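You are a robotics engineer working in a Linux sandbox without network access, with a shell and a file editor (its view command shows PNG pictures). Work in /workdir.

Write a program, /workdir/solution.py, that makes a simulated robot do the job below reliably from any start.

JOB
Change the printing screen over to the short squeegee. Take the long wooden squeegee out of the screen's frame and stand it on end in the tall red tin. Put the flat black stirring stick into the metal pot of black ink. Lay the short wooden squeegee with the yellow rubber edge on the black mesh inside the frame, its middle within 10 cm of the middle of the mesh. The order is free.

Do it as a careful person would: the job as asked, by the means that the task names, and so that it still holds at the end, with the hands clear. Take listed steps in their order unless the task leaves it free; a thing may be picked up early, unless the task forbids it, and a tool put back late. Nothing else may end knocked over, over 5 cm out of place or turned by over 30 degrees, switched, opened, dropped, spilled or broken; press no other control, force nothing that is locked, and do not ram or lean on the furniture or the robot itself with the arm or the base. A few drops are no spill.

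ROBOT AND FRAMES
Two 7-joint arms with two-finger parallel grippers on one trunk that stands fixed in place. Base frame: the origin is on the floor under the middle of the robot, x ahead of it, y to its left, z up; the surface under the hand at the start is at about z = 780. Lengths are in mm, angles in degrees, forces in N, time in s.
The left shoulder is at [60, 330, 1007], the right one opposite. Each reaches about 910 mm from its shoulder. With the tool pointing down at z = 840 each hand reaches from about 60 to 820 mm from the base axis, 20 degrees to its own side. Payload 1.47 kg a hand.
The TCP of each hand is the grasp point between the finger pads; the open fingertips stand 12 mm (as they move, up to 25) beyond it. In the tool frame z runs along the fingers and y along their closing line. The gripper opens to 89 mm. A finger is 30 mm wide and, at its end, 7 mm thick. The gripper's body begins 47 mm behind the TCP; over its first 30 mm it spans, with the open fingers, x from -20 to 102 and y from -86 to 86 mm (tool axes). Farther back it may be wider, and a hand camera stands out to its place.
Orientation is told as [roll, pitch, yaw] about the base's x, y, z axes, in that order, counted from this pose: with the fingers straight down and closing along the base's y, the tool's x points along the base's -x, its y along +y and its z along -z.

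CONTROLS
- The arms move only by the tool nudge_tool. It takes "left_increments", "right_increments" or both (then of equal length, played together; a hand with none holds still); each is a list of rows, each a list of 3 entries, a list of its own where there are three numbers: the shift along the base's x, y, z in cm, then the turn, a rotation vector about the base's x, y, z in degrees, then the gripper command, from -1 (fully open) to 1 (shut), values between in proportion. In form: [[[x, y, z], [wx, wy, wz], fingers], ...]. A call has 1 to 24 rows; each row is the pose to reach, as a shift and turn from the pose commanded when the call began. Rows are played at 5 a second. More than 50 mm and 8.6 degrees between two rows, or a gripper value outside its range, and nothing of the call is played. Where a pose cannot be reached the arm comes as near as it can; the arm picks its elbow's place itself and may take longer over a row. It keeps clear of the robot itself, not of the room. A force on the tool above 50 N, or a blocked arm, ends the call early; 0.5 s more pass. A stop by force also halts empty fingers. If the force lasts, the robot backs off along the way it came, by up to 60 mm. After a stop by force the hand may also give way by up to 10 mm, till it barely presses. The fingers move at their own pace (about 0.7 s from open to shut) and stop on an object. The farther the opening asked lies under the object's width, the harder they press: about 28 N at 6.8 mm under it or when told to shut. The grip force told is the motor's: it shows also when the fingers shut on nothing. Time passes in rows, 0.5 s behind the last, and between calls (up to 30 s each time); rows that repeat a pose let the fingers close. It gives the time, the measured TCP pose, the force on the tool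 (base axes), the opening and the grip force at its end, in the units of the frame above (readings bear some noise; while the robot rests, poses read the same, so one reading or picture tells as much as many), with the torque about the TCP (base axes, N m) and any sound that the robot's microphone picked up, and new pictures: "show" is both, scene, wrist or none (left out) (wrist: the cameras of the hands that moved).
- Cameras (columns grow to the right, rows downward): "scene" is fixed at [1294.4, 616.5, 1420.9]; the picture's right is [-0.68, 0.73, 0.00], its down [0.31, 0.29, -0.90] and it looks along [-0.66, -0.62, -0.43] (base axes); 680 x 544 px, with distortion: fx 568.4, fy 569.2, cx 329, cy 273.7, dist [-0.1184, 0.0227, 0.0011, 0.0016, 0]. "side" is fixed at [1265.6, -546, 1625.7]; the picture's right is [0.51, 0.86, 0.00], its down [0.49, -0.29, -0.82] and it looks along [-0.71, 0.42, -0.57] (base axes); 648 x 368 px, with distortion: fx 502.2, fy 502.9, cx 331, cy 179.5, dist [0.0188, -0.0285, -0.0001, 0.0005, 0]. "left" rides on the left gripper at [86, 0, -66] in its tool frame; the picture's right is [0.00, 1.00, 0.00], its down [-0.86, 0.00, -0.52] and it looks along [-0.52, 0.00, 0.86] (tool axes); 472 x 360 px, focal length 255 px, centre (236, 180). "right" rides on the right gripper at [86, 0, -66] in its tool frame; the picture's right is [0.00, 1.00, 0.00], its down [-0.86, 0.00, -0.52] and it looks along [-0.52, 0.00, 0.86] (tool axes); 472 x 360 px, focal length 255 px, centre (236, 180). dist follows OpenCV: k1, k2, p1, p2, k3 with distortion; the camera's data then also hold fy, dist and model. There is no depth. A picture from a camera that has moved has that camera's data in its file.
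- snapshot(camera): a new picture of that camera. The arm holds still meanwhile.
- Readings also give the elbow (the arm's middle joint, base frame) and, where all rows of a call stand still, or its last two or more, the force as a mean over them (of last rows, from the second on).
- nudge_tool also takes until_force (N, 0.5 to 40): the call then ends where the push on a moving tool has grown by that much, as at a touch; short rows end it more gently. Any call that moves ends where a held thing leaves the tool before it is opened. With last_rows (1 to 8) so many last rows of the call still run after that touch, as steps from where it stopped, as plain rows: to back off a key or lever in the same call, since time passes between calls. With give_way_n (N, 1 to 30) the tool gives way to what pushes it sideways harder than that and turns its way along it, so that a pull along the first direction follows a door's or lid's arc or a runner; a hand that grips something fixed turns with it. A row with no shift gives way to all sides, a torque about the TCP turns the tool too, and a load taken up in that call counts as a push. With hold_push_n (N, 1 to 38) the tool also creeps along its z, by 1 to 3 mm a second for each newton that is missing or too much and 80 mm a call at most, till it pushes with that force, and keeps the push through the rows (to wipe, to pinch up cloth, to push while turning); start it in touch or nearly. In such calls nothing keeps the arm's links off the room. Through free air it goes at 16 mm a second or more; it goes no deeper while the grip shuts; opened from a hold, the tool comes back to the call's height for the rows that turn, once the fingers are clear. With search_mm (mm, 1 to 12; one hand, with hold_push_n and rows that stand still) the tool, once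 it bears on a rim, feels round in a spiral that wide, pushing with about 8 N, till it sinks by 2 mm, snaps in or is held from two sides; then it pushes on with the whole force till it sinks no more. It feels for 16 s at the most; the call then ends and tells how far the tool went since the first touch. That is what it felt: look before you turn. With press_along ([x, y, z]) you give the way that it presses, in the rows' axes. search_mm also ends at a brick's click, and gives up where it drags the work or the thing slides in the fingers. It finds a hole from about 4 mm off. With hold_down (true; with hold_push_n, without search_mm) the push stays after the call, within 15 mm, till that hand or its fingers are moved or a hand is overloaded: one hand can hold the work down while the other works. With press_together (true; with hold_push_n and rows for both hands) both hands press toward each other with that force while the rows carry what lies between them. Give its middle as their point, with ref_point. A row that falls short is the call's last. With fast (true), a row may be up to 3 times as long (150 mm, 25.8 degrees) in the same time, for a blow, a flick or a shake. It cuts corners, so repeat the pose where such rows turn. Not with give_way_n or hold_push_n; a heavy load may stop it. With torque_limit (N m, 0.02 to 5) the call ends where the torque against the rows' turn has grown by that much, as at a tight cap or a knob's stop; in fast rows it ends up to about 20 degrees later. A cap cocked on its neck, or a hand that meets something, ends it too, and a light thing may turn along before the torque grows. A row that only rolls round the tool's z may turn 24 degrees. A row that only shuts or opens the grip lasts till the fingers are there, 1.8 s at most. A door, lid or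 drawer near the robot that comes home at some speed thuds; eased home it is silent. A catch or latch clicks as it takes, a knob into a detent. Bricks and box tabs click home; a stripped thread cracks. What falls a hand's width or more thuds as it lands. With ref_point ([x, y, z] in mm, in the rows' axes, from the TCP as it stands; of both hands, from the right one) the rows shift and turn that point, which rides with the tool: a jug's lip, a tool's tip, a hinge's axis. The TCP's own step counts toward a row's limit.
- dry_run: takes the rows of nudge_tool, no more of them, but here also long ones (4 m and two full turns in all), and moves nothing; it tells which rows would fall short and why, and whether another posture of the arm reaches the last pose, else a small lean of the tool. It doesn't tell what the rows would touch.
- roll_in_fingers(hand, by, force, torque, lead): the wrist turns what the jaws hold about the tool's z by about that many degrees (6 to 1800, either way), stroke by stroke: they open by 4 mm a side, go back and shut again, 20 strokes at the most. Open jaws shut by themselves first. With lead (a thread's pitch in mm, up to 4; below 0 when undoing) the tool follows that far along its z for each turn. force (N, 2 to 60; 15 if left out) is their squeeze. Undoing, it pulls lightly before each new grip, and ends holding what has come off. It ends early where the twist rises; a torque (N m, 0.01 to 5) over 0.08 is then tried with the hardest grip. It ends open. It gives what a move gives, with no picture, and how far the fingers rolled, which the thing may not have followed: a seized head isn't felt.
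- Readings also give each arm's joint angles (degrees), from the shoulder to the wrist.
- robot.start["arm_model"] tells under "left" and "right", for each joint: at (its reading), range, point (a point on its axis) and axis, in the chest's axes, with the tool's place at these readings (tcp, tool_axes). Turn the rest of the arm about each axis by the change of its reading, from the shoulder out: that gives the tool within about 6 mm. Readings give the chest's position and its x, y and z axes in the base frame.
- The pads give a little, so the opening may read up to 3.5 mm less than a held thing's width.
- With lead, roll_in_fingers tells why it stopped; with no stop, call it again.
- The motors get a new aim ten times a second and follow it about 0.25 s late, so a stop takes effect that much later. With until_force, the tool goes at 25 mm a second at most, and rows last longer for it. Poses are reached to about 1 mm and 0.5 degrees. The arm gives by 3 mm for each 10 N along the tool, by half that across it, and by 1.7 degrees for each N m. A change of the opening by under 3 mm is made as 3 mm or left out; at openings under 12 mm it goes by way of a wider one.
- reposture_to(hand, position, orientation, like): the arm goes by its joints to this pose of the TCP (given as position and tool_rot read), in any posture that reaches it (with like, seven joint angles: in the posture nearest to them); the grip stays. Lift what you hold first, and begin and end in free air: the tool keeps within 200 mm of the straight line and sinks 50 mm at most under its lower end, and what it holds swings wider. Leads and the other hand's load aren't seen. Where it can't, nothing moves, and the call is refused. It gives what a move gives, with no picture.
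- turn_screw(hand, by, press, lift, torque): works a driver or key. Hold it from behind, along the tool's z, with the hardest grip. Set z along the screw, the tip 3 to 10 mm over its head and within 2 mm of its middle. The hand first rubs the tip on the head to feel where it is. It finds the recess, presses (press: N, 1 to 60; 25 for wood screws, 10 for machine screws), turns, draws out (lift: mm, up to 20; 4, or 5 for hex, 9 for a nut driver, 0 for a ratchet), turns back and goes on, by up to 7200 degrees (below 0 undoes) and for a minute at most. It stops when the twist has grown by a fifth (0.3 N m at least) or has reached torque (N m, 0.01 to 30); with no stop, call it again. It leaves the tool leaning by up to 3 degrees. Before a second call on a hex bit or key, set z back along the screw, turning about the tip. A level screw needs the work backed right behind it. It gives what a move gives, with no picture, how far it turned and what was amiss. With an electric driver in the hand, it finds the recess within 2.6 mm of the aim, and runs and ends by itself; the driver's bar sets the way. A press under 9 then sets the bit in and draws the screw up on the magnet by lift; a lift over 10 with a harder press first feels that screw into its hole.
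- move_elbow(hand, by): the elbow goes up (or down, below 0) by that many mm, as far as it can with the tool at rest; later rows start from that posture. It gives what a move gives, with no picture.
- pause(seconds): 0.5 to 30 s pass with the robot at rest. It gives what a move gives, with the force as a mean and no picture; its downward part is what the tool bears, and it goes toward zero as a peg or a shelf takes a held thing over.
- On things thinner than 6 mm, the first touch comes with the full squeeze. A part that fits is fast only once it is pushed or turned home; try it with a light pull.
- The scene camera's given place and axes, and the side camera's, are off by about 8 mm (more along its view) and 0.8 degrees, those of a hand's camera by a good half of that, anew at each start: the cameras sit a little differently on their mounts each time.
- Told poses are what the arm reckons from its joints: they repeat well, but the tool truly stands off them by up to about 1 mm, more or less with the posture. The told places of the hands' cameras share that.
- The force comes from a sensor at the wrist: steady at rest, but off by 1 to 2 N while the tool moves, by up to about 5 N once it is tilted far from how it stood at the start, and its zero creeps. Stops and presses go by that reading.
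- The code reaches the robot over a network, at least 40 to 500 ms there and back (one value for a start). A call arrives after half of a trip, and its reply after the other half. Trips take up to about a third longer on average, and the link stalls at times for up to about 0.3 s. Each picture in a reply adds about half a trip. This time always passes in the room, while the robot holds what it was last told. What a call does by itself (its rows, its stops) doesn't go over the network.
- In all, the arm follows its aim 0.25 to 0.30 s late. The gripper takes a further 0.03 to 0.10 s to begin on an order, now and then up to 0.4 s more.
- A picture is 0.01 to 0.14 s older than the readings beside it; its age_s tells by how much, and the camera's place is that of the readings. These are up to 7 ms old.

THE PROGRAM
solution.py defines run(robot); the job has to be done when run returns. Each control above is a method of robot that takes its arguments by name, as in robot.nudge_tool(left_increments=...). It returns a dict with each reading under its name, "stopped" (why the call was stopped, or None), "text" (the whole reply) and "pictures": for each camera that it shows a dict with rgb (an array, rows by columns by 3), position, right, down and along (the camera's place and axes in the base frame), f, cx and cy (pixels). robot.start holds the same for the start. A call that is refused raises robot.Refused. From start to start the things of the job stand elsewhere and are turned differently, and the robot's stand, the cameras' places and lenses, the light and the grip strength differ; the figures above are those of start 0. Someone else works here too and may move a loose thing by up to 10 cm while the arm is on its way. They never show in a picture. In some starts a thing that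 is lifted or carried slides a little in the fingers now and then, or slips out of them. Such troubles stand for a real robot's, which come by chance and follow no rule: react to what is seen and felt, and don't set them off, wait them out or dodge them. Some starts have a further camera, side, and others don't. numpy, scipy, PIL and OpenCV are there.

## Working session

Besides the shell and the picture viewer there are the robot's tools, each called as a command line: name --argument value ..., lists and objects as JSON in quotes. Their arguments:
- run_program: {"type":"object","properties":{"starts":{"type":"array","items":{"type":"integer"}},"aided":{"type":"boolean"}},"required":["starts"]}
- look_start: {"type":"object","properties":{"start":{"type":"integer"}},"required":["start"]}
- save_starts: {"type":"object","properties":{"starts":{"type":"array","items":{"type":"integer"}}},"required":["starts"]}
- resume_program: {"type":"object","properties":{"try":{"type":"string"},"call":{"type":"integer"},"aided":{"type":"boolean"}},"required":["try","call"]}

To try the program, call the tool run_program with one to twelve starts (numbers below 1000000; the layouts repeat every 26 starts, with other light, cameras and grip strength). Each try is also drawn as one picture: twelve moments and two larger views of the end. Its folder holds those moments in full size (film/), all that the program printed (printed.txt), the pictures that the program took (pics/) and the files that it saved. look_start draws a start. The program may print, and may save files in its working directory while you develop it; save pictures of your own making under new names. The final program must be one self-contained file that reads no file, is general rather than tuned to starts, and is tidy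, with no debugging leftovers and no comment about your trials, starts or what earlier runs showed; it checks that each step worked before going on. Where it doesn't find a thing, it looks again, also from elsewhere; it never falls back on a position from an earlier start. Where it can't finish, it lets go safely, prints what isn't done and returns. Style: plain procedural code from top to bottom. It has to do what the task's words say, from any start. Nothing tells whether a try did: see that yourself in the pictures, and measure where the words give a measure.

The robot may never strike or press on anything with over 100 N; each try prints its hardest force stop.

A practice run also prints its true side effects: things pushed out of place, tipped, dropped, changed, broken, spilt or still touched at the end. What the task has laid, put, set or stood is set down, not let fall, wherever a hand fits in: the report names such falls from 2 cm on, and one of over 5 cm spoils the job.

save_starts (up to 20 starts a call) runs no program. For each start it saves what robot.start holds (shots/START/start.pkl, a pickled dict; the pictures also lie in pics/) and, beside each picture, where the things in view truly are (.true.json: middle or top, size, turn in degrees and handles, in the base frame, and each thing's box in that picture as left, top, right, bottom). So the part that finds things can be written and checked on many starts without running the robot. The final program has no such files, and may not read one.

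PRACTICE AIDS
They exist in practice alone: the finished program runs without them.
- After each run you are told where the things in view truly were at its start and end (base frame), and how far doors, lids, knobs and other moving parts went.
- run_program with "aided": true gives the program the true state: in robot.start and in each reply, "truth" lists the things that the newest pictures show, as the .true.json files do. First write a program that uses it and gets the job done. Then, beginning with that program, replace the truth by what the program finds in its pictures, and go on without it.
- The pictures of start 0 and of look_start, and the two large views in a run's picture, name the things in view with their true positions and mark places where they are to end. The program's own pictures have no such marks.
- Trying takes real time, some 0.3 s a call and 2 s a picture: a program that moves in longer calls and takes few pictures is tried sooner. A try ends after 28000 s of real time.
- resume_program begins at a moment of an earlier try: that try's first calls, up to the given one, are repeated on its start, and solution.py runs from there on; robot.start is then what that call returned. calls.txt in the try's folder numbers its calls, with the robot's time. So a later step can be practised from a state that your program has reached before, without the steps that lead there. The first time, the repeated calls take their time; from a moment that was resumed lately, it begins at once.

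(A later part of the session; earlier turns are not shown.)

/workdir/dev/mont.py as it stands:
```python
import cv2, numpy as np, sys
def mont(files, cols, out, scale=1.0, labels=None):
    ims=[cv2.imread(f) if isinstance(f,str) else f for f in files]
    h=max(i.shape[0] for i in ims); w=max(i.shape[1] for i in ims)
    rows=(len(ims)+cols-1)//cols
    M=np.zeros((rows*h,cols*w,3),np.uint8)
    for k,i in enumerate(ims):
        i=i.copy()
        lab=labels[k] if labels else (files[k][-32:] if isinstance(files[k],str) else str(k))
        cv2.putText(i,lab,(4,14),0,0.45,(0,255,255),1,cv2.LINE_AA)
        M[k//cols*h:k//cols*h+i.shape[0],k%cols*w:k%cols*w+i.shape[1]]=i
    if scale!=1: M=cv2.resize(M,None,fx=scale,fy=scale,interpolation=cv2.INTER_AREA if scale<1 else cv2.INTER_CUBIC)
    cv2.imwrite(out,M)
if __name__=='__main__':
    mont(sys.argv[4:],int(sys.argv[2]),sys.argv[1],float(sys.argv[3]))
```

```bash
cd /workdir; cat > dev/base.py <<'E'
import numpy as np, cv2, pickle, time
from scipy.spatial.transform import Rotation as Rot
np.set_printoptions(suppress=True,precision=1,linewidth=200)
R0=np.diag([-1.,1.,-1.])
UP=np.array([0,0,1.])
S={}; ARM={}
def note(r):
    for k,v in r.items():
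        if k.startswith(('left_','right_')) or k=='t': S[k]=v
    if 'truth' in r:
        for t in r['truth']: S.setdefault('T',{})[t['name']]=t
    return r
def pose(h):
    return np.array(S[h+'_position'],float), Rot.from_euler('xyz',S[h+'_tool_rot'],degrees=True).as_matrix()@R0
def joints(h): return np.array(S[h+'_joint angles'],float)
def frame(z,x):
    z=np.array(z,float); z/=np.linalg.norm(z); x=np.array(x,float); x-=z*(x@z); x/=np.linalg.norm(x)
    return np.c_[x,np.cross(z,x),z]
def rpy(R): return Rot.from_matrix(R@R0).as_euler('xyz',degrees=True)
def arm_from(start,h):
    m=start['arm_model'][h]; C=np.array(start['chest axes'],float).T; c=np.array(start['chest position'],float)
    return dict(at=np.array(m['at']),lo=np.array(m['range'])[:,0],hi=np.array(m['range'])[:,1],pt=np.array(m['point'])@C.T+c,
      ax=(lambda a:a/np.linalg.norm(a,axis=1,keepdims=True))(np.array(m['axis'])@C.T),tcp=C@m['tcp']+c,R=Rot.from_matrix(C@np.array(m['tool_axes']).T).as_matrix())
def fk(A,q):
    q=np.atleast_2d(q); n=len(q)
    R=np.tile(np.eye(3),(n,1,1)); t=np.zeros((n,3)); P=np.zeros((n,8,3)); W=np.zeros((n,7,3))
    for j in range(7):
        P[:,j]=R@A['pt'][j]+t; W[:,j]=R@A['ax'][j]
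        R=R@Rot.from_rotvec(np.radians(q[:,j]-A['at'][j])[:,None]*A['ax'][j]).as_matrix()
        t=P[:,j]-R@A['pt'][j]
    P[:,7]=R@A['tcp']+t
    return P,R@A['R'],W
def ik(A,p,R,q,iters=60):
    q=np.array(np.atleast_2d(q),float)
    for it in range(iters):
        P,Rc,W=fk(A,q)
        e=np.c_[(p-P[:,7])/300,Rot.from_matrix(R@Rc.transpose(0,2,1)).as_rotvec()]
        J=np.concatenate([np.cross(W,P[:,7:]-P[:,:7])/300,W],2).transpose(0,2,1)
        Jp=J.transpose(0,2,1)@np.linalg.inv(J@J.transpose(0,2,1)+1e-3*np.eye(6))
        pull=np.maximum(A['lo']+30-q,0)-np.maximum(q-A['hi']+30,0); pull[:,2]-=0.3*q[:,2]
        pull=np.radians(pull)*(0.5 if it<iters-8 else 0)
        dq=np.degrees((Jp@(e-(J@pull[...,None])[...,0])[...,None])[...,0]+pull)
        q=np.clip(q+dq/np.maximum(1,abs(dq).max(1,keepdims=True)/20),A['lo']+3,A['hi']-3)
    return q,np.linalg.norm(e,axis=1)<0.003
def solve(h,p,R):
    A=ARM[h]; d=np.array(p)-A['pt'][0]; az=np.degrees(np.arctan2(d[1],d[0]))*A['ax'][0][2]
    seeds=[[az,0,0,90,a,90,b] for a in(-60,0,60) for b in (-130,-45,45,130)]
    q,ok=ik(A,p,R,seeds)
    if not ok.any(): return None
    cost=abs(q[:,2])+0.3*abs(q[:,4])+2*np.maximum(0,30-np.minimum(q-A['lo'],A['hi']-q)).sum(1)+0.05*abs(q-joints(h)).sum(1)+1e4*~ok
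    return q[cost.argmin()]
G={'left':-1.,'right':-1.}
def show(r,h,tag=''):
    print(tag,r.get('t'),r['stopped'],np.array(r[h+'_position']),np.array(r[h+'_tool_rot']),'q',np.array(r[h+'_joint angles']),'F',np.array(r[h+'_wrist_force']),'M',r[h+'_moment'],'w',r[h+'_grip_width'],r[h+'_grasp_force'],r.get('sound',''))
def jump(robot,h,p,R):
    q=solve(h,p,R); print('  jump',np.array(p),rpy(R),q)
    try: r=note(robot.reposture_to(hand=h,position=list(map(float,p)),orientation=list(rpy(R)),like=list(q)))
    except robot.Refused as e: print('  refused',e); return None
    show(r,h,'  ->'); return r
def move(robot,h,p,R=None,g=None,step=40,turn=7,**kw):
    if g is not None: G[h]=g
    while True:
        p0,Rc=pose(h)
        Rt=Rc if R is None else R
        d=np.array(p,float)-p0; w=Rot.from_matrix(Rt@Rc.T).as_rotvec(degrees=True)
        n=max(1,int(np.ceil(max(np.linalg.norm(d)/step,np.linalg.norm(w)/turn))))
        rows=[[list(d*k/n/10),list(w*k/n),G[h]] for k in range(1,min(n,24)+1)]
        r=note(robot.nudge_tool(**{h+'_increments':rows},**kw))
        show(r,h,'move')
        if n<=24 or r['stopped']: return r
def grip(robot,h,g,n=5):
    G[h]=g
    r=note(robot.nudge_tool(**{h+'_increments':[[[0,0,0],[0,0,0],g]]*n})); show(r,h,'grip'); return r
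def campose(target,dirn,dist,camside):
    a=np.array(dirn,float); a/=np.linalg.norm(a)
    up=np.array(camside,float); up-=a*(up@a); up/=np.linalg.norm(up)
    c,s=0.8567,0.5158
    z=c*a+s*up; x=-s*a+c*up
    R=frame(z,x)
    return np.array(target)-a*dist-R@np.array([86,0,-66.]),R
def tilted(u,al):
    u=np.array(u,float); a=np.radians(al)
    return frame(u*np.sin(a)-UP*np.cos(a),u*np.cos(a)+UP*np.sin(a))
SHOTS=[]
def snap(robot,h):
    r=note(robot.snapshot(camera=h)); SHOTS.append((h,pose(h) if h in G else None,r['pictures'][h],dict(S.get('T',{}))))
    pickle.dump(SHOTS,open('shots.pkl','wb')); return r['pictures'][h]
def begin(robot):
    note(robot.start)
    m=robot.start if 'arm_model' in robot.start else pickle.load(open('/workdir/shots/4/start.pkl','rb'))
    for h in G: ARM[h]=arm_from(m,h)
E
cat > dev/ex2.py <<'E'
def run(robot):
    begin(robot); T=S['T']
    c=np.array(T['short squeegee']['centre'])
    jump(robot,'left',[250,500,1200],tilted([1,0,0],0))
    h='right'
    jump(robot,h,c+[0,0,250],tilted([0,1,0],0))
    snap(robot,h)
    jump(robot,h,*campose(c,[0,0,-1],200,[0,1,0])); snap(robot,h)
    jump(robot,h,c+[0,0,250],tilted([0,1,0],0))
    p,R=campose(c+[0,75,0],[0,-1,-0.6],170,[0,0,1])
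    jump(robot,h,c+[0,130,200],tilted([0,1,0],0))
    R=tilted([0,1,0],-25)
    jump(robot,h,c+[0,130,100],R)
    move(robot,h,c+[0,130,25],R); snap(robot,h)
    move(robot,h,c+[0,130,100],R)
    R=tilted([0,1,0],0)
    jump(robot,h,c+[0,0,100],R)
    grip(robot,h,1)
    for dx in (70,44,36,26,16,0,-20,-30):
        move(robot,h,c+[dx,0,50],R)
        move(robot,h,c+[dx,0,5],R,step=4,until_force=3)
        move(robot,h,c+[dx,0,50],R)
    for g in (-1,-0.85,-0.6,-0.4,0,0.5):
        move(robot,h,c+[100,0,50],R,g=g); grip(robot,h,g)
        move(robot,h,c+[100,0,-5],R,step=4,until_force=3)
        move(robot,h,c+[100,0,50],R)
E
cat dev/base.py dev/ex2.py > solution.py
```

```text
(no output)
```

run_program --starts '[4]' --aided true

```text
start 4: the program ran to its end; ended at 93 s after 61 calls; force stops 0; side effects: none; picture: runs/004_start4/film.png
truly, at the start (base frame, mm): long squeegee middle [634.0, 48.0, 796.0], turned -90.0 degrees; red tool tin middle [335.0, -418.0, 865.0], turned -140.0 degrees; black ink stirrer middle [380.0, 135.0, 783.0], turned -9.0 degrees; black ink pot middle [430.0, 289.0, 823.0], turned -105.0 degrees; short squeegee middle [374.0, -95.0, 790.0], turned -90.0 degrees; screen mesh top [810.0, 48.0, 786.0], turned -90.0 degrees
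truly, at the end (base frame, mm): long squeegee middle [634.0, 48.0, 796.0], turned -90.0 degrees; red tool tin middle [335.0, -418.0, 865.0], turned -140.0 degrees; black ink stirrer middle [380.0, 135.0, 783.0], turned -9.0 degrees; black ink pot middle [430.0, 289.0, 823.0], turned -105.0 degrees; short squeegee middle [375.0, -96.0, 790.0], turned -91.0 degrees; screen mesh top [810.0, 48.0, 786.0], turned -90.0 degrees; black rag middle [584.0, -300.0, 789.0], its own corners [[515.0, -353.0, 780.0], [650.0, -358.0, 780.0], [656.0, -234.0, 780.0], [502.0, -236.0, 784.0]], 74% lying open; red ink pot middle [565.0, -415.0, 828.0], turned -10.0 degrees; carrier bag on the print bed middle [792.0, 57.0, 780.0], its own corners [[591.0, 336.0, 780.0], [593.0, -224.0, 780.0], [993.0, -222.0, 780.0], [991.0, 338.0, 780.0]], 100% lying open; green ink pot middle [675.0, -400.0, 828.0], turned -50.0 degrees; printing screen middle [814.0, 47.0, 797.0], turned to -0.0 degrees (shut 0.0, open 100.0); large thinner bottle middle [777.0, -366.0, 896.0], turned 4.0 degrees; lid middle [777.0, -366.0, 1008.0], turned 4.0 degrees
truly, parts that move: printing screen turns from 0 (shut) to 100 (open) degrees: -0 at the start, -0 to -0 on the way, -0 at the end
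0.07, -0.1, -0.01] w 70.7 0.4 
move 73.5 None [473.7 -95.4 839.7] [  0.   -0.2 -90.1] q [ 31.   11.4  -1.4 125.5   0.1  43.1 -60.4] F [-0.4 -0.1 -0.7] M [0.02, -0.06, 0.0] w 70.7 0.0 
move 74.4 None [475.  -94.5 839.9] [ -0.5  -0.1 -90.1] q [ 30.8  11.8  -1.3 124.8   0.6  43.8 -60.9] F [-0.5  0.  -0.2] M [-0.01, -0.09, 0.0] w 62.1 0.1 
grip 76.2 None [474.8 -94.7 839.9] [ -0.4  -0.1 -90.1] q [ 30.8  11.8  -1.3 124.9   0.6  43.8 -60.9] F [-0.7 -0.1 -0.1] M [0.01, -0.1, 0.01] w 62.1 0.1 
move 77.6 stopped in row 3 (right hand): the force on the tool changed by as much as was asked; the commanded pose now lies on the row's line, as far along as the tool got [475.1 -94.6 838. ] [ -0.4  -0.1 -90.1] q [ 30.8  12.   -1.3 124.9   0.5  43.4 -60.8] F [-1.1 -0.2  0.5] M [0.03, -0.14, 0.01] w 62.1 0.0 
move 78.5 None [473.7 -95.3 840. ] [  0.2   0.2 -89.6] q [ 30.7  11.1  -1.2 125.9   0.4  42.6 -61.2] F [-0.6  0.2 -0.2] M [-0.04, -0.08, 0.0] w 62.1 0.1 
move 80.0 None [473.7 -95.3 839.8] [  0.2   0.2 -90.1] q [ 30.8  11.2  -1.2 125.9   0.5  42.6 -60.7] F [-0.7  0.1 -0.1] M [-0.02, -0.1, 0.01] w 44.8 0.1 
grip 81.7 None [473.7 -95.3 839.8] [  0.2   0.2 -90.1] q [ 30.8  11.2  -1.2 125.9   0.5  42.6 -60.7] F [-0.6 -0.1  0. ] M [0.01, -0.09, 0.0] w 44.8 0.0 
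move 84.7 stopped in row 11 (right hand): the force on the tool changed by as much as was asked; the commanded pose now lies on the row's line, as far along as the tool got [474.5 -94.3 803.7] [  0.   -0.3 -90.1] q [ 30.7  15.9  -1.  126.4   0.1  37.8 -60.3] F [ 0.2 -0.2  0. ] M [0.03, -0.01, 0.01] w 44.8 0.1 
move 85.6 None [472.6 -96.  839.3] [  0.    0.1 -90.1] q [ 30.2  11.2  -0.7 125.9   0.4  42.9 -60.7] F [-0.4 -0.3 -1.4] M [0.04, -0.05, 0.0] w 44.8 0.1 
move 87.1 None [474.8 -94.3 841. ] [  0.    0.1 -90.1] q [ 30.3  11.5  -0.7 125.2   0.4  43.3 -60.6] F [-0.6  0.  -0.8] M [0.0, -0.09, 0.01] w 21.9 0.0 
grip 88.9 None [474.8 -94.4 841.1] [  0.    0.1 -90.1] q [ 30.3  11.5  -0.7 125.2   0.4  43.3 -60.6] F [-0.5 -0.2 -0.9] M [0.01, -0.08, 0.01] w 21.9 0.1 
move 91.9 stopped in row 11 (right hand): the force on the tool changed by as much as was asked; the commanded pose now lies on the row's line, as far along as the tool got [474.3 -94.7 805.2] [  0.    0.1 -90.1] q [ 30.   15.6  -0.4 126.6   0.3  37.8 -60.6] F [-0.5 -0.3  0.2] M [0.01, -0.04, 0.0] w 21.9 0.1 
move 92.8 None [473.8 -95.3 840. ] [  0.    0.1 -89.6] q [ 29.7  11.3  -0.1 125.7   0.2  43.  -61. ] F [-0.5 -0.5 -0.9] M [0.09, -0.08, 0.01] w 21.9 0.0
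```

```bash
cd /workdir; sed -e 's/stopped in row \([0-9]*\) (right hand): the force on.*tool got/TOUCH\1/' runs/004_start4/printed.txt > /tmp/p.txt; head -22 /tmp/p.txt | cut -c1-170; grep TOUCH /tmp/p.txt | cut -c1-190;  python3 dev/mont.py dev/m1.png 2 1.8 $(ls runs/004_start4/pics/*.png | grep -v 000_ | tail -2)
```

```text
  jump [ 250  500 1200] [  0.   0. 180.] [-41.9 -35.6   0.  109.2   0.  106.4 -41.9]
  -> 2.9 None [ 249.5  500.2 1199.7] [   0.2    0.1 -179.9] q [-40.2 -35.6  -1.  109.2  -0.4 106.4 -41.1] F [-0.1  0.1  0.2] M [-0.02, -0.02, -0.01] w 88.8 0.0 
  jump [ 374.  -95. 1040.] [  0.   0. -90.] [ 36.8 -16.8   0.  122.2  -0.   74.7 -53.2]
  -> 5.6 None [ 373.8  -95.3 1040.2] [ -0.2  -0.2 -89.8] q [ 37.4 -16.7  -0.5 121.9  -0.2  75.  -53.2] F [-0.7 -0.1 -0.1] M [0.01, -0.11, 0.0] w 88.8 0.0 
  jump [ 374.  -134.6  889.1] [  0.   31.1 -90. ] [  19.3  -17.8    0.1  153.6   45.7   42.8 -104.7]
  -> 7.9 None [ 373.9 -134.9  889.6] [  0.1  30.9 -89.9] q [  19.7  -17.8   -0.3  153.5   45.4   42.8 -104.5] F [-0.6  0.4  0.3] M [-0.07, -0.07, -0.01] w 88.8 0.1 
  jump [ 374.  -95. 1040.] [  0.   0. -90.] [ 36.8 -16.8   0.  122.2  -0.   74.7 -53.2]
  -> 10.2 None [ 373.3  -95.  1040.2] [  0.1   0.  -90.1] q [ 36.1 -17.    0.7 122.3   0.1  74.6 -53.1] F [-1.  -0.1 -0.3] M [0.02, -0.14, 0.01] w 88.8 0.2 
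  jump [374.  35. 990.] [  0.   0. -90.] [ 49.3   1.4   0.  111.5  -0.   67.1 -40.7]
  -> 12.4 None [374.9  34.4 989.9] [  0.    0.  -90.1] q [ 40.6   1.4   8.7 111.5  -0.3  67.  -40.5] F [-0.4 -0.1  0. ] M [0.02, -0.06, 0.0] w 88.8 0.0 
  jump [374.  35. 890.] [  0. -25. -90.] [ 55.9  22.9   0.   99.  -14.   79.6 -29. ]
  -> 13.8 None [374.2  34.1 890.1] [  0.1 -24.9 -90.3] q [ 54.1  22.7   2.   99.1 -14.6  79.7 -28.3] F [-0.6 -0.7 -0.9] M [0.05, -0.08, 0.02] w 88.8 0.1 
move 15.7 None [373.6  36.6 814.9] [  0.  -25.2 -89.7] q [ 53.7  29.2   2.3 102.5 -16.   70.3 -26. ] F [-0.6 -0.1 -0.6] M [-0.02, -0.09, 0.02] w 88.8 0.1 
move 17.2 None [373.4  34.1 890.6] [ -0.3 -24.7 -90. ] q [ 53.   22.6   3.1  99.2 -14.6  79.6 -28.5] F [-1.  -0.2 -1. ] M [-0.02, -0.14, 0.04] w 88.8 0.0 
  jump [374. -95. 890.] [  0.   0. -90.] [ 36.8  -8.7  -0.  140.   -0.   48.7 -53.2]
  -> 19.1 None [374.  -95.4 890.2] [ -0.1   0.  -89.8] q [ 39.   -8.6  -2.3 139.9  -0.4  48.9 -53.1] F [-0.9  0.4  0. ] M [-0.07, -0.14, 0.0] w 88.8 0.1 
grip 21.5 None [374.1 -95.1 890.2] [ -0.1  -0.1 -89.8] q [ 39.1  -8.6  -2.2 139.8  -0.4  48.9 -53. ] F [-1.   0.3 -0.1] M [-0.05, -0.16, 0.0] w 0.0 22.8 
move 23.1 None [444.1 -94.8 840.3] [  0.1   0.1 -90.3] q [ 36.1   7.1  -4.6 131.3   0.9  41.5 -58.9] F [-0.4 -0.1  0.1] M [0.02, -0.06, 0.0] w 0.0 22.2 
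move 26.1 TOUCH12 [444.  -94.6 804.4] [  0.1   0.  -89.8] q [ 35.5  11.7  -4.  132.5   1.4  35.8 -59.7] F [-0.6  0.3  0.1] M [-0.05, -0.1, 0.01] w 0.0 22.9 
move 27.1 None [443.4 -95.5 839.5] [ -0.1  -0.1 -90.3] q [ 35.4   7.2  -4.  131.2   0.8  41.8 -58.8] F [-0.3  0.2  0.1] M [-0.05, -0.05, 0.0] w 0.0 22.2 
move 28.0 None [418.2 -94.8 840.4] [ -0.1  -0.1 -89.8] q [ 36.4   3.6  -3.1 135.7   0.2  40.8 -57.1] F [-0.6 -0.1  0.1] M [0.02, -0.08, 0.0] w 0.0 22.2 
move 30.8 TOUCH10 [419.2 -94.9 811.7] [ -0.1   0.  -89.8] q [ 35.9   7.5  -2.7 136.7   0.7  35.9 -57.5] F [-0.6  0.   1.2] M [-0.04, -0.07, 0.01] w 0.0 23.1 
move 26.1 TOUCH12 [444.  -94.6 804.4] [  0.1   0.  -89.8] q [ 35.5  11.7  -4.  132.5   1.4  35.8 -59.7] F [-0.6  0.3  0.1] M [-0.05, -0.1, 0.01] w 0.0 22.9 
move 30.8 TOUCH10 [419.2 -94.9 811.7] [ -0.1   0.  -89.8] q [ 35.9   7.5  -2.7 136.7   0.7  35.9 -57.5] F [-0.6  0.   1.2] M [-0.04, -0.07, 0.01] w 0.0 23.1 
move 35.3 TOUCH9 [410.2 -94.9 814.4] [ -0.3  -0.1 -89.7] q [ 35.9   6.   -2.  138.    0.5  36.3 -56.8] F [-1.7 -0.2  1.5] M [-0.01, -0.05, 0.02] w 0.0 22.6 
move 39.6 TOUCH8 [400.  -95.  815.4] [  0.1   0.  -89.7] q [ 35.9   4.3  -1.3 140.1   0.1  35.6 -55.7] F [-0.8 -0.1  0.3] M [-0.01, -0.08, 0.0] w 0.0 23.2 
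move 43.9 TOUCH7 [390.3 -95.4 821. ] [  0.    0.  -89.7] q [ 36.    2.3  -0.6 141.4   0.   36.4 -54.9] F [-0.9  0.1  0.7] M [-0.04, -0.09, 0.0] w 0.0 23.4 
move 47.8 TOUCH7 [374.7 -94.6 822.6] [ -0.1  -0.1 -89.8] q [ 36.3   0.    0.5 143.8   0.   36.3 -53.4] F [-0.3  0.5  0.1] M [-0.06, -0.04, 0.0] w 0.0 22.3 
move 51.8 TOUCH5 [354.6 -94.4 828.8] [ -0.2  -0.1 -89.9] q [ 37.   -3.6   1.7 146.6   0.3  37.3 -51.7] F [-0.6  0.2 -0.3] M [-0.03, -0.09, 0.0] w 0.0 23.0 
move 55.4 TOUCH5 [344.4 -94.2 830.1] [  0.3  -0.3 -89.9] q [ 37.3  -5.3   2.6 148.3  -0.2  37.  -50.1] F [-0.7 -0.4  0.5] M [-0.04, -0.1, 0.0] w 0.0 22.6 
move 61.6 TOUCH5 [474.5 -95.7 829.4] [  0.1   0.  -90. ] q [ 31.3  12.6  -1.8 126.    0.5  41.3 -60.8] F [-0.9  0.   0. ] M [0.0, -0.13, -0.01] w 88.8 0.2 
move 66.8 TOUCH4 [474.  -95.  832.2] [  0.2   0.  -90. ] q [ 31.2  12.2  -1.6 126.    0.4  41.6 -60.6] F [-0.6  0.1  0.3] M [0.0, -0.09, 0.0] w 82.1 0.3 
move 72.5 TOUCH3 [473.7 -94.4 835.4] [  0.1  -0.2 -90.1] q [ 31.1  11.9  -1.4 125.7   0.   42.4 -60.2] F [-0.5 -0.6 -0.5] M [0.07, -0.1, -0.01] w 70.7 0.4 
move 77.6 TOUCH3 [475.1 -94.6 838. ] [ -0.4  -0.1 -90.1] q [ 30.8  12.   -1.3 124.9   0.5  43.4 -60.8] F [-1.1 -0.2  0.5] M [0.03, -0.14, 0.01] w 62.1 0.0 
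move 84.7 TOUCH11 [474.5 -94.3 803.7] [  0.   -0.3 -90.1] q [ 30.7  15.9  -1.  126.4   0.1  37.8 -60.3] F [ 0.2 -0.2  0. ] M [0.03, -0.01, 0.01] w 44.8 0.1 
move 91.9 TOUCH11 [474.3 -94.7 805.2] [  0.    0.1 -90.1] q [ 30.   15.6  -0.4 126.6   0.3  37.8 -60.6] F [-0.5 -0.3  0.2] M [0.01, -0.04, 0.0] w 21.9 0.1 
```

View /workdir/dev/m1.png

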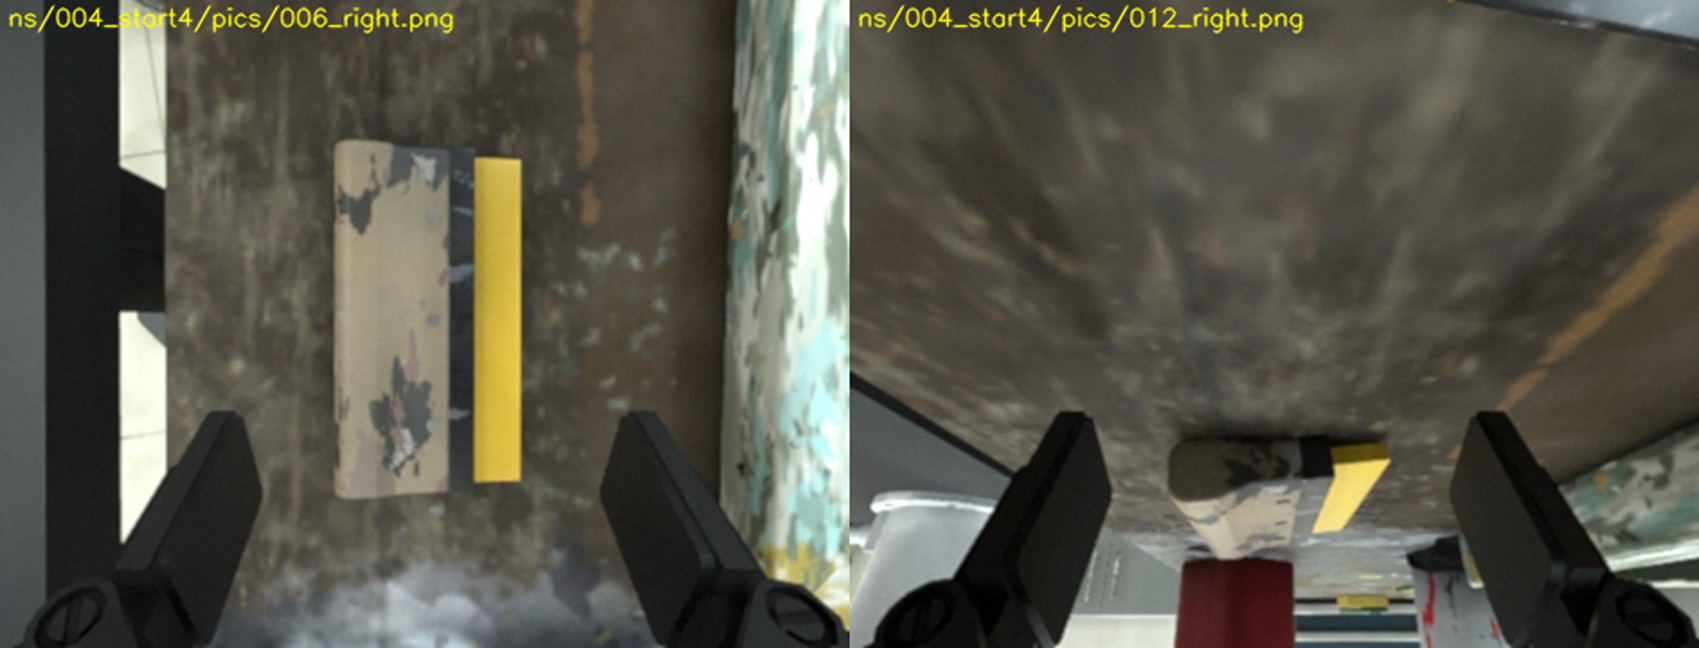

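```bash
cd /workdir; cat > dev/ex3.py <<'E'
def ext(w): return -31+np.sqrt(56**2-((w-17)/2)**2)
def az(a): return np.array([np.cos(np.radians(a)),np.sin(np.radians(a)),0])
def tell(n):
    t=S['T'][n]; print('   TRUE',n,t['centre'],t['yaw'],t['tilt'],t['foot_top_z'])
def cmd(w): return 1-2*w/89
def run(robot):
    begin(robot); T=S['T']
    jump(robot,'left',[250,500,1200],tilted([1,0,0],0))
    h='right'; n='long squeegee'
    c=np.array(T[n]['centre']); u=az(90); al=45; R=tilted(u,al); a=np.radians(al)
    p=c-55*u; p[2]=786+1.5+ext(82)*np.cos(a)+15*np.sin(a)
    jump(robot,h,p+[0,0,200],R); snap(robot,h)
    move(robot,h,p+[0,0,40],R); snap(robot,h)
    move(robot,h,p,R,step=5,until_force=5); snap(robot,h)
    grip(robot,h,1); snap(robot,h); tell(n)
    move(robot,h,p+[0,0,60],R,step=10); snap(robot,h); tell(n)
    show(note(robot.pause(seconds=2)),h,'pause')
    move(robot,h,p+[0,0,150],R,step=20); snap(robot,h); tell(n)
    tin=np.array(T['red tool tin']['centre']); yaw=T['red tool tin']['yaw']
    best=None
    for k in range(4):
        w=az(yaw+45+90*k); R2=frame(-UP-w,-UP+w); q=solve(h,tin*[1,1,0]+[0,0,1000]+10*w,R2); q2=solve(h,tin*[1,1,0]+[0,0,1180]+10*w,R2); print(w,q,q2)
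        if q is not None and q2 is not None and (best is None or abs(q[6])<best[0]): best=abs(q[6]),w,R2
    _,w,R2=best
    R1=frame(-UP-u,-UP+u)
    move(robot,h,[560,-100,1190],R1,step=15,turn=4); snap(robot,h); snap(robot,'scene'); tell(n)
    p=tin*[1,1,0]+[0,0,1180]+10*w
    move(robot,h,p,R2,step=20,turn=5); snap(robot,h); snap(robot,'scene'); tell(n)
    move(robot,h,p-[0,0,160],R2,step=5,until_force=5); snap(robot,h); tell(n)
    move(robot,h,p-[0,0,200],R2,step=3,until_force=4); snap(robot,h); tell(n)
    grip(robot,h,-1); snap(robot,h); tell(n)
    move(robot,h,pose(h)[0]-80*R2[:,2],R2,step=10); snap(robot,h); snap(robot,'scene'); tell(n)
    move(robot,h,pose(h)[0]+[0,0,170],R2)
    h='left'; n='short squeegee'
    c=np.array(T[n]['centre']); u=az(-90); al=30; R=tilted(u,al); a=np.radians(al)
    p=c.copy(); p[2]=780+1.5+ext(82)*np.cos(a)+15*np.sin(a)
    jump(robot,h,p+[0,0,200],R); snap(robot,h)
    move(robot,h,p+[0,0,40],R)
    move(robot,h,p,R,step=5,until_force=5)
    grip(robot,h,1); snap(robot,h); tell(n)
    move(robot,h,p+[0,0,100],R,step=20); snap(robot,h); tell(n)
    show(note(robot.pause(seconds=1)),h,'pause')
    m=np.array(T['screen mesh']['top']); R2=tilted(az(-20),al); p2=m+[-30,10,p[2]-780]
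    move(robot,h,p2+[0,0,100],R2,step=25); snap(robot,h); tell(n)
    move(robot,h,p2+[0,0,15],R2,step=25)
    move(robot,h,p2+[0,0,-5],R2,step=3,until_force=4); tell(n)
    grip(robot,h,-1)
    move(robot,h,p2+[0,0,150],R2,step=15); snap(robot,h); tell(n)
    n='black ink stirrer'
    c=np.array(T[n]['centre']); u=az(T[n]['yaw']); al=35; R=tilted(u,al); a=np.radians(al)
    p=c-50*u; p[2]=780+1.5+ext(20)*np.cos(a)+15*np.sin(a)
    jump(robot,h,p+[0,0,200],R); snap(robot,h)
    move(robot,h,p+[0,0,30],R,g=cmd(40))
    move(robot,h,p,R,step=5,until_force=5)
    grip(robot,h,1); snap(robot,h); tell(n)
    move(robot,h,p+[0,0,100],R,step=20); snap(robot,h); tell(n)
    pot=np.array(T['black ink pot']['centre'])
    w=az(-10); R2=frame(-UP*np.sin(a)-w*np.cos(a),-UP*np.cos(a)+w*np.sin(a))
    move(robot,h,[430,200,1060],R2,step=20,turn=5); snap(robot,h); tell(n)
    p2=pot*[1,1,0]+[0,0,1040]+25*w
    move(robot,h,p2,R2,step=20,turn=5); snap(robot,h); tell(n)
    move(robot,h,p2-[0,0,70],R2,step=5,until_force=2); snap(robot,h); tell(n)
    move(robot,h,p2-[0,0,115],R2,step=3,until_force=2); snap(robot,h); tell(n)
    grip(robot,h,cmd(60)); snap(robot,h); tell(n)
    move(robot,h,pose(h)[0]-80*R2[:,2],R2,step=10); snap(robot,h); snap(robot,'scene'); tell(n)
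    move(robot,h,pose(h)[0]+[0,0,100],R2); snap(robot,h); tell(n)
E
cat dev/base.py dev/ex3.py > solution.py
```

```text
(no output)
```

run_program --starts '[4]' --aided true

```text
start 4: the program ran to its end; ended at 113 s after 70 calls; force stops 0; side effects: red tin was pushed out of place; picture: runs/005_start4/film.png
truly, at the start (base frame, mm): long squeegee middle [634.0, 48.0, 796.0], turned -90.0 degrees; red tool tin middle [335.0, -418.0, 865.0], turned -140.0 degrees; black ink stirrer middle [380.0, 135.0, 783.0], turned -9.0 degrees; black ink pot middle [430.0, 289.0, 823.0], turned -105.0 degrees; short squeegee middle [374.0, -95.0, 790.0], turned -90.0 degrees; screen mesh top [810.0, 48.0, 786.0], turned -90.0 degrees
truly, at the end (base frame, mm): long squeegee middle [312.0, -420.0, 921.0], turned -3.0 degrees; red tool tin middle [391.0, -424.0, 865.0], turned -147.0 degrees; black ink stirrer middle [428.0, 290.0, 884.0], turned 138.0 degrees; black ink pot middle [430.0, 289.0, 823.0], turned -105.0 degrees; short squeegee middle [782.0, 59.0, 796.0], turned -20.0 degrees; screen mesh top [810.0, 48.0, 786.0], turned -90.0 degrees; carrier bag on the print bed middle [792.0, 57.0, 780.0], its own corners [[591.0, 336.0, 780.0], [593.0, -224.0, 780.0], [993.0, -222.0, 780.0], [991.0, 338.0, 780.0]], 100% lying open; printing screen middle [814.0, 47.0, 797.0], turned to -0.0 degrees (shut 0.0, open 100.0); red ink pot middle [565.0, -415.0, 828.0], turned -10.0 degrees; lid middle [777.0, -366.0, 1008.0], turned 4.0 degrees
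truly, parts that move: printing screen turns from 0 (shut) to 100 (open) degrees: -0 at the start, -0 to -0 on the way, -0 at the end; middle wing screw turns from 0 (shut) to 180 (open) degrees: 0 at the start, 0 to 0 on the way, 0 at the end; left wing screw turns from 0 (shut) to 180 (open) degrees: 0 at the start, 0 to 0 on the way, 0 at the end; right wing screw turns from 0 (shut) to 180 (open) degrees: 0 at the start, 0 to 0 on the way, 0 at the end
] [ -0.1  35.2 171.1] q [ -1.6 -31.6  39.  176.5 -44.4  -3.8  74.7] F [0.  0.6 0.5] M [-0.06, 0.02, -0.04] w 40.0 0.0 
move 85.7 None [331.1 142.6 810.7] [  0.   34.8 171.1] q [  18.2  -14.4   13.9  165.1 -108.6   10.5  129.9] F [-0.2  0.3  0.3] M [-0.03, 0.0, -0.01] w 40.0 0.1 
grip 87.6 None [331.1 142.6 810.7] [  0.   34.8 171. ] q [  18.2  -14.4   14.   165.1 -108.6   10.5  129.8] F [-0.2  0.2  0.3] M [-0.03, -0.01, -0.02] w 20.8 27.8 
   TRUE black ink stirrer [380.0, 135.0, 784.0] -9.0 0 [780.0, 787.0]
move 89.7 None [330.1 143.3 910.6] [  0.   35.1 171.1] q [ 40.9 -43.5  -2.4 173.3 -45.9  25.9  67.5] F [-0.1  0.2  0.2] M [-0.03, 0.02, -0.02] w 20.8 28.1 
   TRUE black ink stirrer [380.0, 135.0, 884.0] -9.0 0 [880.0, 889.0]
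move 94.7 None [ 429.9  199.1 1060.1] [  0.2 -55.  169.8] q [ 39.1  36.7 -38.   64.1  15.8 140.5  -7.3] F [-0.4 -0.4 -0.3] M [0.04, -0.02, -0.06] w 20.8 28.2 
   TRUE black ink stirrer [403.0, 204.0, 1010.0] -28.0 90 [910.0, 1110.0]
move 96.8 None [ 454.4  285.8 1040.1] [  0.1 -54.9 169.9] q [ 32.5  38.6 -39.6  65.9   7.7 136.2 -19.5] F [-0.3 -0.4 -0.4] M [0.02, -0.01, -0.05] w 20.8 27.3 
   TRUE black ink stirrer [428.0, 291.0, 990.0] -18.0 90 [890.0, 1091.0]
move 100.9 None [455.1 284.  970. ] [  0.1 -54.9 169.9] q [ 33.9  39.6 -38.1  76.    9.3 125.6 -17.7] F [ 0.  -0.4 -0.3] M [0.03, 0.02, -0.05] w 20.8 27.9 
   TRUE black ink stirrer [428.0, 289.0, 920.0] -19.0 90 [820.0, 1020.0]
move 105.1 stopped in row 15 (left hand): the force on the tool changed by as much as was asked; the commanded pose now lies on the row's line, as far along as the tool got [454.6 284.6 932.6] [  0.  -55.5 170. ] q [ 34.8  42.1 -38.7  79.2  10.8 121.2 -18.2] F [-0.7 -0.2  0.4] M [0.03, 0.02, -0.04] w 20.8 28.2 
   TRUE black ink stirrer [428.0, 290.0, 884.0] 176.0 90 [784.0, 984.0]
grip 107.6 None [454.7 284.6 932.6] [  0.  -55.4 170. ] q [ 34.8  42.1 -38.7  79.2  10.8 121.2 -18.2] F [-0.4 -0.3 -0.1] M [0.02, -0.02, -0.05] w 59.7 0.1 
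   TRUE black ink stirrer [428.0, 290.0, 884.0] 138.0 90 [784.0, 984.0]
move 110.5 None [519.4 273.4 978.8] [  0.  -54.8 169.9] q [ 19.   60.4 -33.7  34.4  16.  143.6 -15.7] F [-0.4 -0.1 -0.3] M [0.01, 0.0, -0.03] w 59.7 0.1 
   TRUE black ink stirrer [428.0, 290.0, 884.0] 138.0 90 [784.0, 984.0]
move 112.3 None [518.3 273.4 993.2] [  0.1 -54.8 169.9] q [ 16.   63.  -32.1  25.9  16.7 148.6 -14.3] F [-0.4 -0.2 -0.6] M [0.02, 0.05, -0.03] w 59.7 0.0 
   TRUE black ink stirrer [428.0, 290.0, 884.0] 138.0 90 [784.0, 984.0]
```

```bash
cd /workdir; sed -e 's/stopped in row \([0-9]*\) ([a-z]* hand): the force on.*tool got/TOUCH\1/' runs/005_start4/printed.txt | head -66 | cut -c1-200
```

```text
  jump [ 250  500 1200] [  0.   0. 180.] [-41.9 -35.6   0.  109.2   0.  106.4 -41.9]
  -> 2.9 None [ 249.8  500.4 1199.7] [   0.2    0.  -179.9] q [-40.5 -35.5  -0.9 109.1  -0.3 106.5 -41.2] F [-0.1 -0.1  0.4] M [0.01, -0.01, 0.0] w 88.8 0.0 
  jump [ 634.    -7.  1008.4] [  0.  45. -90.] [ 17.1  25.9   0.   86.6  49.7  62.4 -95.1]
  -> 4.9 None [ 634.2   -7.1 1008.4] [ -0.3  45.2 -90.1] q [ 16.1  26.1   1.1  86.5  49.4  62.4 -95. ] F [-0.2 -0.1  0.9] M [-0.09, -0.03, 0.01] w 88.8 0.0 
move 7.0 None [633.8  -7.2 847.8] [  0.4  45.  -89.9] q [  14.5   37.6    5.3   93.6   57.    48.4 -111.1] F [0.2 0.8 0.2] M [-0.11, 0.02, 0.06] w 88.8 0.1 
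move 9.7 None [633.8  -6.4 809.3] [ -0.4  44.7 -90.4] q [  14.2   41.9    6.2   92.7   58.    46.4 -113.6] F [0.  0.8 0.3] M [-0.12, 0.0, 0.04] w 88.8 0.2 
grip 12.0 None [634.4  -6.8 809.5] [ -0.5  44.7 -90.5] q [  14.1   42.     6.2   92.5   57.9   46.5 -113.5] F [-0.1  0.9  0.5] M [-0.11, -0.02, 0.04] w 82.9 27.9 
   TRUE long squeegee [634.0, 48.0, 797.0] -90.0 84 [781.0, 813.0]
move 14.3 None [633.7  -6.6 867.9] [  0.3  44.9 -89.5] q [  14.    35.7    5.7   93.3   55.    50.  -108.8] F [-0.4  0.8 -1.8] M [-0.12, -0.05, 0.0] w 82.9 27.3 
   TRUE long squeegee [635.0, 47.0, 839.0] -91.0 87 [783.0, 896.0]
pause 17.4 None [633.8  -6.8 867.9] [  0.3  45.  -89.5] q [  13.9   35.8    5.7   93.3   55.    50.  -108.8] F [-0.2  0.4 -1.6] M [-0.12, -0.03, 0.02] w 82.9 27.9 
move 19.1 None [634.   -7.3 958.3] [  0.1  45.1 -90.2] q [ 13.8  28.4   4.9  90.7  50.3  56.6 -99.4] F [-0.1  1.1 -2.6] M [-0.26, -0.03, 0.01] w 82.9 26.7 
   TRUE long squeegee [636.0, 46.0, 927.0] -92.0 87 [863.0, 991.0]
[-0.1 -1.   0. ] [-46.7 -15.7  -0.2 133.1  31.8  95.4  41.6] [-49.1 -16.4  -0.6 105.7  35.5 120.4  55.6]
[ 1.  -0.1  0. ] [-12.5   3.8  -0.  110.1  -5.7 110.8  -7.3] [-11.8   6.3   0.   77.3  -7.7 140.9 -10.8]
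[0.1 1.  0. ] [ 17.2 -30.8   0.3 146.9 -40.8  86.  -56.3] [ 19.5 -31.2   1.3 119.7 -41.7 108.8 -72.3]
[-1.   0.1  0. ] [  11.4 -103.5  -41.1  177.7  -53.4   61.8 -163.7] [-38.5 -70.6   2.3 146.8  26.7  65.6 145.3]
move 23.8 None [ 581.   -72.6 1118.7] [  0.1 -17.1 -90.1] q [ 35.8  45.4  -9.6  25.1  -9.2 117.8 -65.2] F [-0.8 -0.3 -3.4] M [0.03, -0.13, 0.03] w 82.9 26.9 
   TRUE long squeegee [583.0, -76.0, 1057.0] -102.0 91 [909.0, 1206.0]
move 29.7 None [ 345.  -418.5 1179.7] [ -0.3 -45.2 175.4] q [ 17.5   7.4 -32.6  77.5  -6.5 140.5 -15.1] F [ 0.  -0.5 -2.7] M [0.06, -0.09, -0.06] w 82.9 27.1 
   TRUE long squeegee [313.0, -417.0, 1127.0] -2.0 92 [983.0, 1271.0]
move 36.0 None [ 344.5 -419.7 1059.9] [ -0.1 -44.9 175.2] q [ 17.9   2.8 -31.  101.9  -5.5 120.1  -9.7] F [-0.5 -0.9 -2.1] M [0.08, -0.13, -0.08] w 82.4 25.9 
move 38.8 None [ 345.4 -418.1 1020.3] [  0.1 -45.3 174.9] q [ 17.5   4.  -30.8 107.3  -4.8 114.   -9.1] F [-0.4 -0.7 -2.4] M [0.07, -0.14, -0.07] w 82.4 25.8 
   TRUE long squeegee [311.0, -416.0, 969.0] -2.0 92 [827.0, 1110.0]
move 42.7 None [ 345.1 -419.1  979.3] [  0.2 -45.1 174.8] q [ 17.    5.5 -30.5 112.5  -4.3 107.3  -9.1] F [ 0.1 -0.5 -2.5] M [0.04, -0.09, -0.04] w 82.4 26.2 
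   TRUE long squeegee [310.0, -417.0, 928.0] -2.0 92 [786.0, 1070.0]
grip 45.1 None [ 345.2 -419.2  979.5] [  0.2 -45.1 174.8] q [ 17.    5.5 -30.5 112.4  -4.3 107.4  -9.1] F [ 0.  -0.9  0.3] M [0.07, -0.02, -0.05] w 88.8 0.5 
   TRUE long squeegee [311.0, -420.0, 921.0] -4.0 88 [778.0, 1064.0]
move 47.9 None [ 401.4 -424.  1036.2] [  0.2 -45.1 174.8] q [ 14.4  15.8 -30.3  91.3  -1.6 119.2 -13.2] F [-0.3 -0.6 -0.1] M [0.08, -0.01, -0.06] w 88.8 0.1 
   TRUE long squeegee [312.0, -420.0, 921.0] -3.0 88 [778.0, 1064.0]
move 50.4 None [ 401.1 -423.9 1206.8] [  0.  -44.6 175. ] q [  7.7  27.6 -33.2  46.2  -2.7 152.3 -25. ] F [ 0.  -0.3  0.3] M [0.05, -0.02, -0.03] w 88.8 0.0 
  jump [ 374.   -95.  1001.6] [ 0. 30. 90.] [ 47.8  -4.1  -0.  124.3  30.9  40.9 -62.5]
  -> 53.0 None [ 373.8  -95.1 1001.4] [-0.1 29.9 89.9] q [ 46.3  -4.1   1.4 124.3  30.9  41.  -62.6] F [0.  0.1 0. ] M [-0.02, 0.0, -0.01] w 88.8 0.0 
move 54.9 None [374.9 -94.9 841.8] [-0.1 30.1 90. ] q [ 45.4  12.6   6.2 130.7  54.6  20.9 -87.8] F [0.4 0.2 0. ] M [-0.04, 0.04, -0.03] w 88.8 0.1 
move 57.5 None [373.8 -94.8 801.5] [ 0.  30.1 90. ] q [ 43.3  18.6   9.7 129.5  63.   16.8 -96.8] F [0. 0. 0.] M [-0.01, 0.0, 0.0] w 88.8 0.0 
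grip 59.5 None [373.7 -94.8 801.8] [ 0.  30.1 90.1] q [ 43.4  18.6   9.6 129.5  62.9  16.9 -96.7] F [-0.1  0.1 -0.2] M [-0.1, 0.02, -0.03] w 82.9 27.7 
   TRUE short squeegee [375.0, -95.0, 790.0] -90.0 85 [775.0, 806.0]
move 61.7 None [373.9 -94.9 901.4] [ 0.1 29.9 90.1] q [ 45.4   4.8   4.6 130.4  42.9  27.7 -75.5] F [ 0.1 -0.1 -1.5] M [-0.01, -0.01, -0.01] w 82.9 27.7 
   TRUE short squeegee [375.0, -96.0, 890.0] -90.0 85 [874.0, 906.0]
pause 63.8 None [373.7 -95.2 901.3] [ 0.1 29.9 90.1] q [ 45.4   4.9   4.6 130.4  42.9  27.7 -75.5] F [ 0.   0.  -1.5] M [-0.02, -0.02, 0.0] w 82.9 27.7 
move 68.3 None [780.2  58.2 907.2] [  0.2  29.9 160.1] q [ 38.7  47.9 -26.6  72.8  30.3  34.9 -15.4] F [ 0.   0.2 -1.5] M [-0.03, -0.01, -0.02] w 82.9 27.2 
   TRUE short squeegee [781.0, 58.0, 896.0] -20.0 85 [880.0, 912.0]
move 70.3 None [779.3  58.  823.3] [  0.2  30.  160. ] q [ 36.5  54.3 -21.8  74.7  32.8  25.8 -18.3] F [ 0.1  0.2 -0.6] M [0.01, 0.05, -0.02] w 82.9 27.4 
move 72.7 TOUCH7 [781.1  58.4 808.2] [ -0.4  30.  159.8] q [ 36.2  56.1 -21.3  74.1  32.7  24.4 -18.2] F [ 0.4  0.5 -0.1] M [-0.06, -0.06, 0.0] w 82.9 28.2 
   TRUE short squeegee [782.0, 59.0, 797.0] -20.0 85 [782.0, 812.0]
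grip 74.6 None [780.5  57.5 808.3] [ -0.4  30.  159.8] q [ 36.3  56.1 -21.4  74.1  32.6  24.4 -18. ] F [0.1 0.1 0.3] M [-0.02, 0.03, -0.01] w 88.8 0.2 
move 77.5 None [779.7  58.8 957.2] [  0.2  30.1 160.1] q [ 37.7  44.4 -26.1  70.   25.9  40.2 -12.4] F [ 0.  -0.1  0.4] M [0.02, 0.03, 0.0] w 88.8 0.1 
   TRUE short squeegee [782.0, 59.0, 796.0] -20.0 84 [780.0, 813.0]
  jump [ 330.6  142.8 1010.6] [  0.  35. 171.] [ 42.6 -54.2   1.9 162.9 -25.8  44.6  49.4]
  -> 80.8 None [ 330.2  143.4 1010.6] [  0.   35.  170.9] q [ 41.3 -54.5   3.  163.2 -24.2  44.1  48. ] F [ 0.  -0.2  0.3] M [0.02, 0.03, 0.01] w 88.8 0.1 
move 82.8 None [330.9 142.4 840.5] [ -0.1  35.2 171.1] q [ -1.6 -31.6  39.  176.5 -44.4  -3.8  74.7] F [0.  0.6 0.5] M [-0.06, 0.02, -0.04] w 40.0 0.0 
move 85.7 None [331.1 142.6 810.7] [  0.   34.8 171.1] q [  18.2  -14.4   13.9  165.1 -108.6   10.5  129.9] F [-0.2  0.3  0.3] M [-0.03, 0.0, -0.01] w 40.0 0.1 
grip 87.6 None [331.1 142.6 810.7] [  0.   34.8 171. ] q [  18.2  -14.4   14.   165.1 -108.6   10.5  129.8] F [-0.2  0.2  0.3] M [-0.03, -0.01, -0.02] w 20.8 27.8 
   TRUE black ink stirrer [380.0, 135.0, 784.0] -9.0 0 [780.0, 787.0]
move 89.7 None [330.1 143.3 910.6] [  0.   35.1 171.1] q [ 40.9 -43.5  -2.4 173.3 -45.9  25.9  67.5] F [-0.1  0.2  0.2] M [-0.03, 0.02, -0.02] w 20.8 28.1 
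   TRUE black ink stirrer [380.0, 135.0, 884.0] -9.0 0 [880.0, 889.0]
move 94.7 None [ 429.9  199.1 1060.1] [  0.2 -55.  169.8] q [ 39.1  36.7 -38.   64.1  15.8 140.5  -7.3] F [-0.4 -0.4 -0.3] M [0.04, -0.02, -0.06] w 20.8 28.2 
   TRUE black ink stirrer [403.0, 204.0, 1010.0] -28.0 90 [910.0, 1110.0]
move 96.8 None [ 454.4  285.8 1040.1] [  0.1 -54.9 169.9] q [ 32.5  38.6 -39.6  65.9   7.7 136.2 -19.5] F [-0.3 -0.4 -0.4] M [0.02, -0.01, -0.05] w 20.8 27.3 
   TRUE black ink stirrer [428.0, 291.0, 990.0] -18.0 90 [890.0, 1091.0]
move 100.9 None [455.1 284.  970. ] [  0.1 -54.9 169.9] q [ 33.9  39.6 -38.1  76.    9.3 125.6 -17.7] F [ 0.  -0.4 -0.3] M [0.03, 0.02, -0.05] w 20.8 27.9 
   TRUE black ink stirrer [428.0, 289.0, 920.0] -19.0 90 [820.0, 1020.0]
move 105.1 TOUCH15 [454.6 284.6 932.6] [  0.  -55.5 170. ] q [ 34.8  42.1 -38.7  79.2  10.8 121.2 -18.2] F [-0.7 -0.2  0.4] M [0.03, 0.02, -0.04] w 20.8 28.2 
   TRUE black ink stirrer [428.0, 290.0, 884.0] 176.0 90 [784.0, 984.0]
grip 107.6 None [454.7 284.6 932.6] [  0.  -55.4 170. ] q [ 34.8  42.1 -38.7  79.2  10.8 121.2 -18.2] F [-0.4 -0.3 -0.1] M [0.02, -0.02, -0.05] w 59.7 0.1 
   TRUE black ink stirrer [428.0, 290.0, 884.0] 138.0 90 [784.0, 984.0]
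```

View /workdir/runs/005_start4/film.png

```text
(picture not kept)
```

```bash
cd /workdir; python3 - <<'E'
s=open('dev/base.py').read()
s=s.replace("np.set_printoptions","import builtins\n_log=open('log.txt','w')\ndef print(*a): builtins.print(*a,file=_log,flush=True)\nnp.set_printoptions",1)
s=s.replace("r['stopped'],np.array","(r['stopped'] or '')[:70],np.array")
s+='''
def ext(w): return -31+np.sqrt(56**2-((w-17)/2)**2)
def az(a): return np.array([np.cos(np.radians(a)),np.sin(np.radians(a)),0])
def tell(n):
    t=S['T'][n]; print('   TRUE',n,t['centre'],t['yaw'],t['tilt'],t['foot_top_z'])
def cmd(w): return 1-2*w/89
'''
open('dev/base.py','w').write(s)
E
cat > dev/ex4.py <<'E'
def run(robot):
    begin(robot); T=S['T']
    key=round(robot.start['left_position'][0],1)
    al,d={368.5:(45,115),374.5:(30,115),358.5:(15,115),361.9:(45,105)}[key]
    print(al,d)
    jump(robot,'left',[250,500,1200],tilted([1,0,0],0))
    h='right'; n='long squeegee'
    c=np.array(T[n]['centre']); u=az(90); R=tilted(u,al); a=np.radians(al)
    g=c-d*u; g[2]=786+1.5
    p=g-(ext(82)*R[:,2]-15*R[:,0])
    jump(robot,h,p+[0,0,200],R)
    move(robot,h,p+[0,0,40],R); snap(robot,h)
    move(robot,h,p,R,step=5,until_force=5)
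    grip(robot,h,1); snap(robot,h); tell(n)
    L=d+147
    for th in (10,20,30,40,50,60):
        t=np.radians(th)
        move(robot,h,p+u*L*(1-np.cos(t))+UP*L*np.sin(t),R,step=10); snap(robot,h); tell(n)
    move(robot,h,pose(h)[0]+[-40,-60,50],R,step=10); snap(robot,h); tell(n)
    show(note(robot.pause(seconds=3)),h,'pause'); tell(n)
    move(robot,h,[520,-50,1180],tilted(u,0),step=15,turn=4); snap(robot,h); snap(robot,'scene'); tell(n)
    show(note(robot.pause(seconds=3)),h,'pause'); tell(n)
    tin=np.array(T['red tool tin']['centre'])
    move(robot,h,pose(h)[0]+[0,0,80],None,step=15)
    move(robot,h,tin*[1,1,0]+[0,0,1260],tilted(az(0),0),step=20,turn=5); snap(robot,h); snap(robot,'scene'); tell(n)
E
cat dev/base.py dev/ex4.py > solution.py
```

```text
(no output)
```

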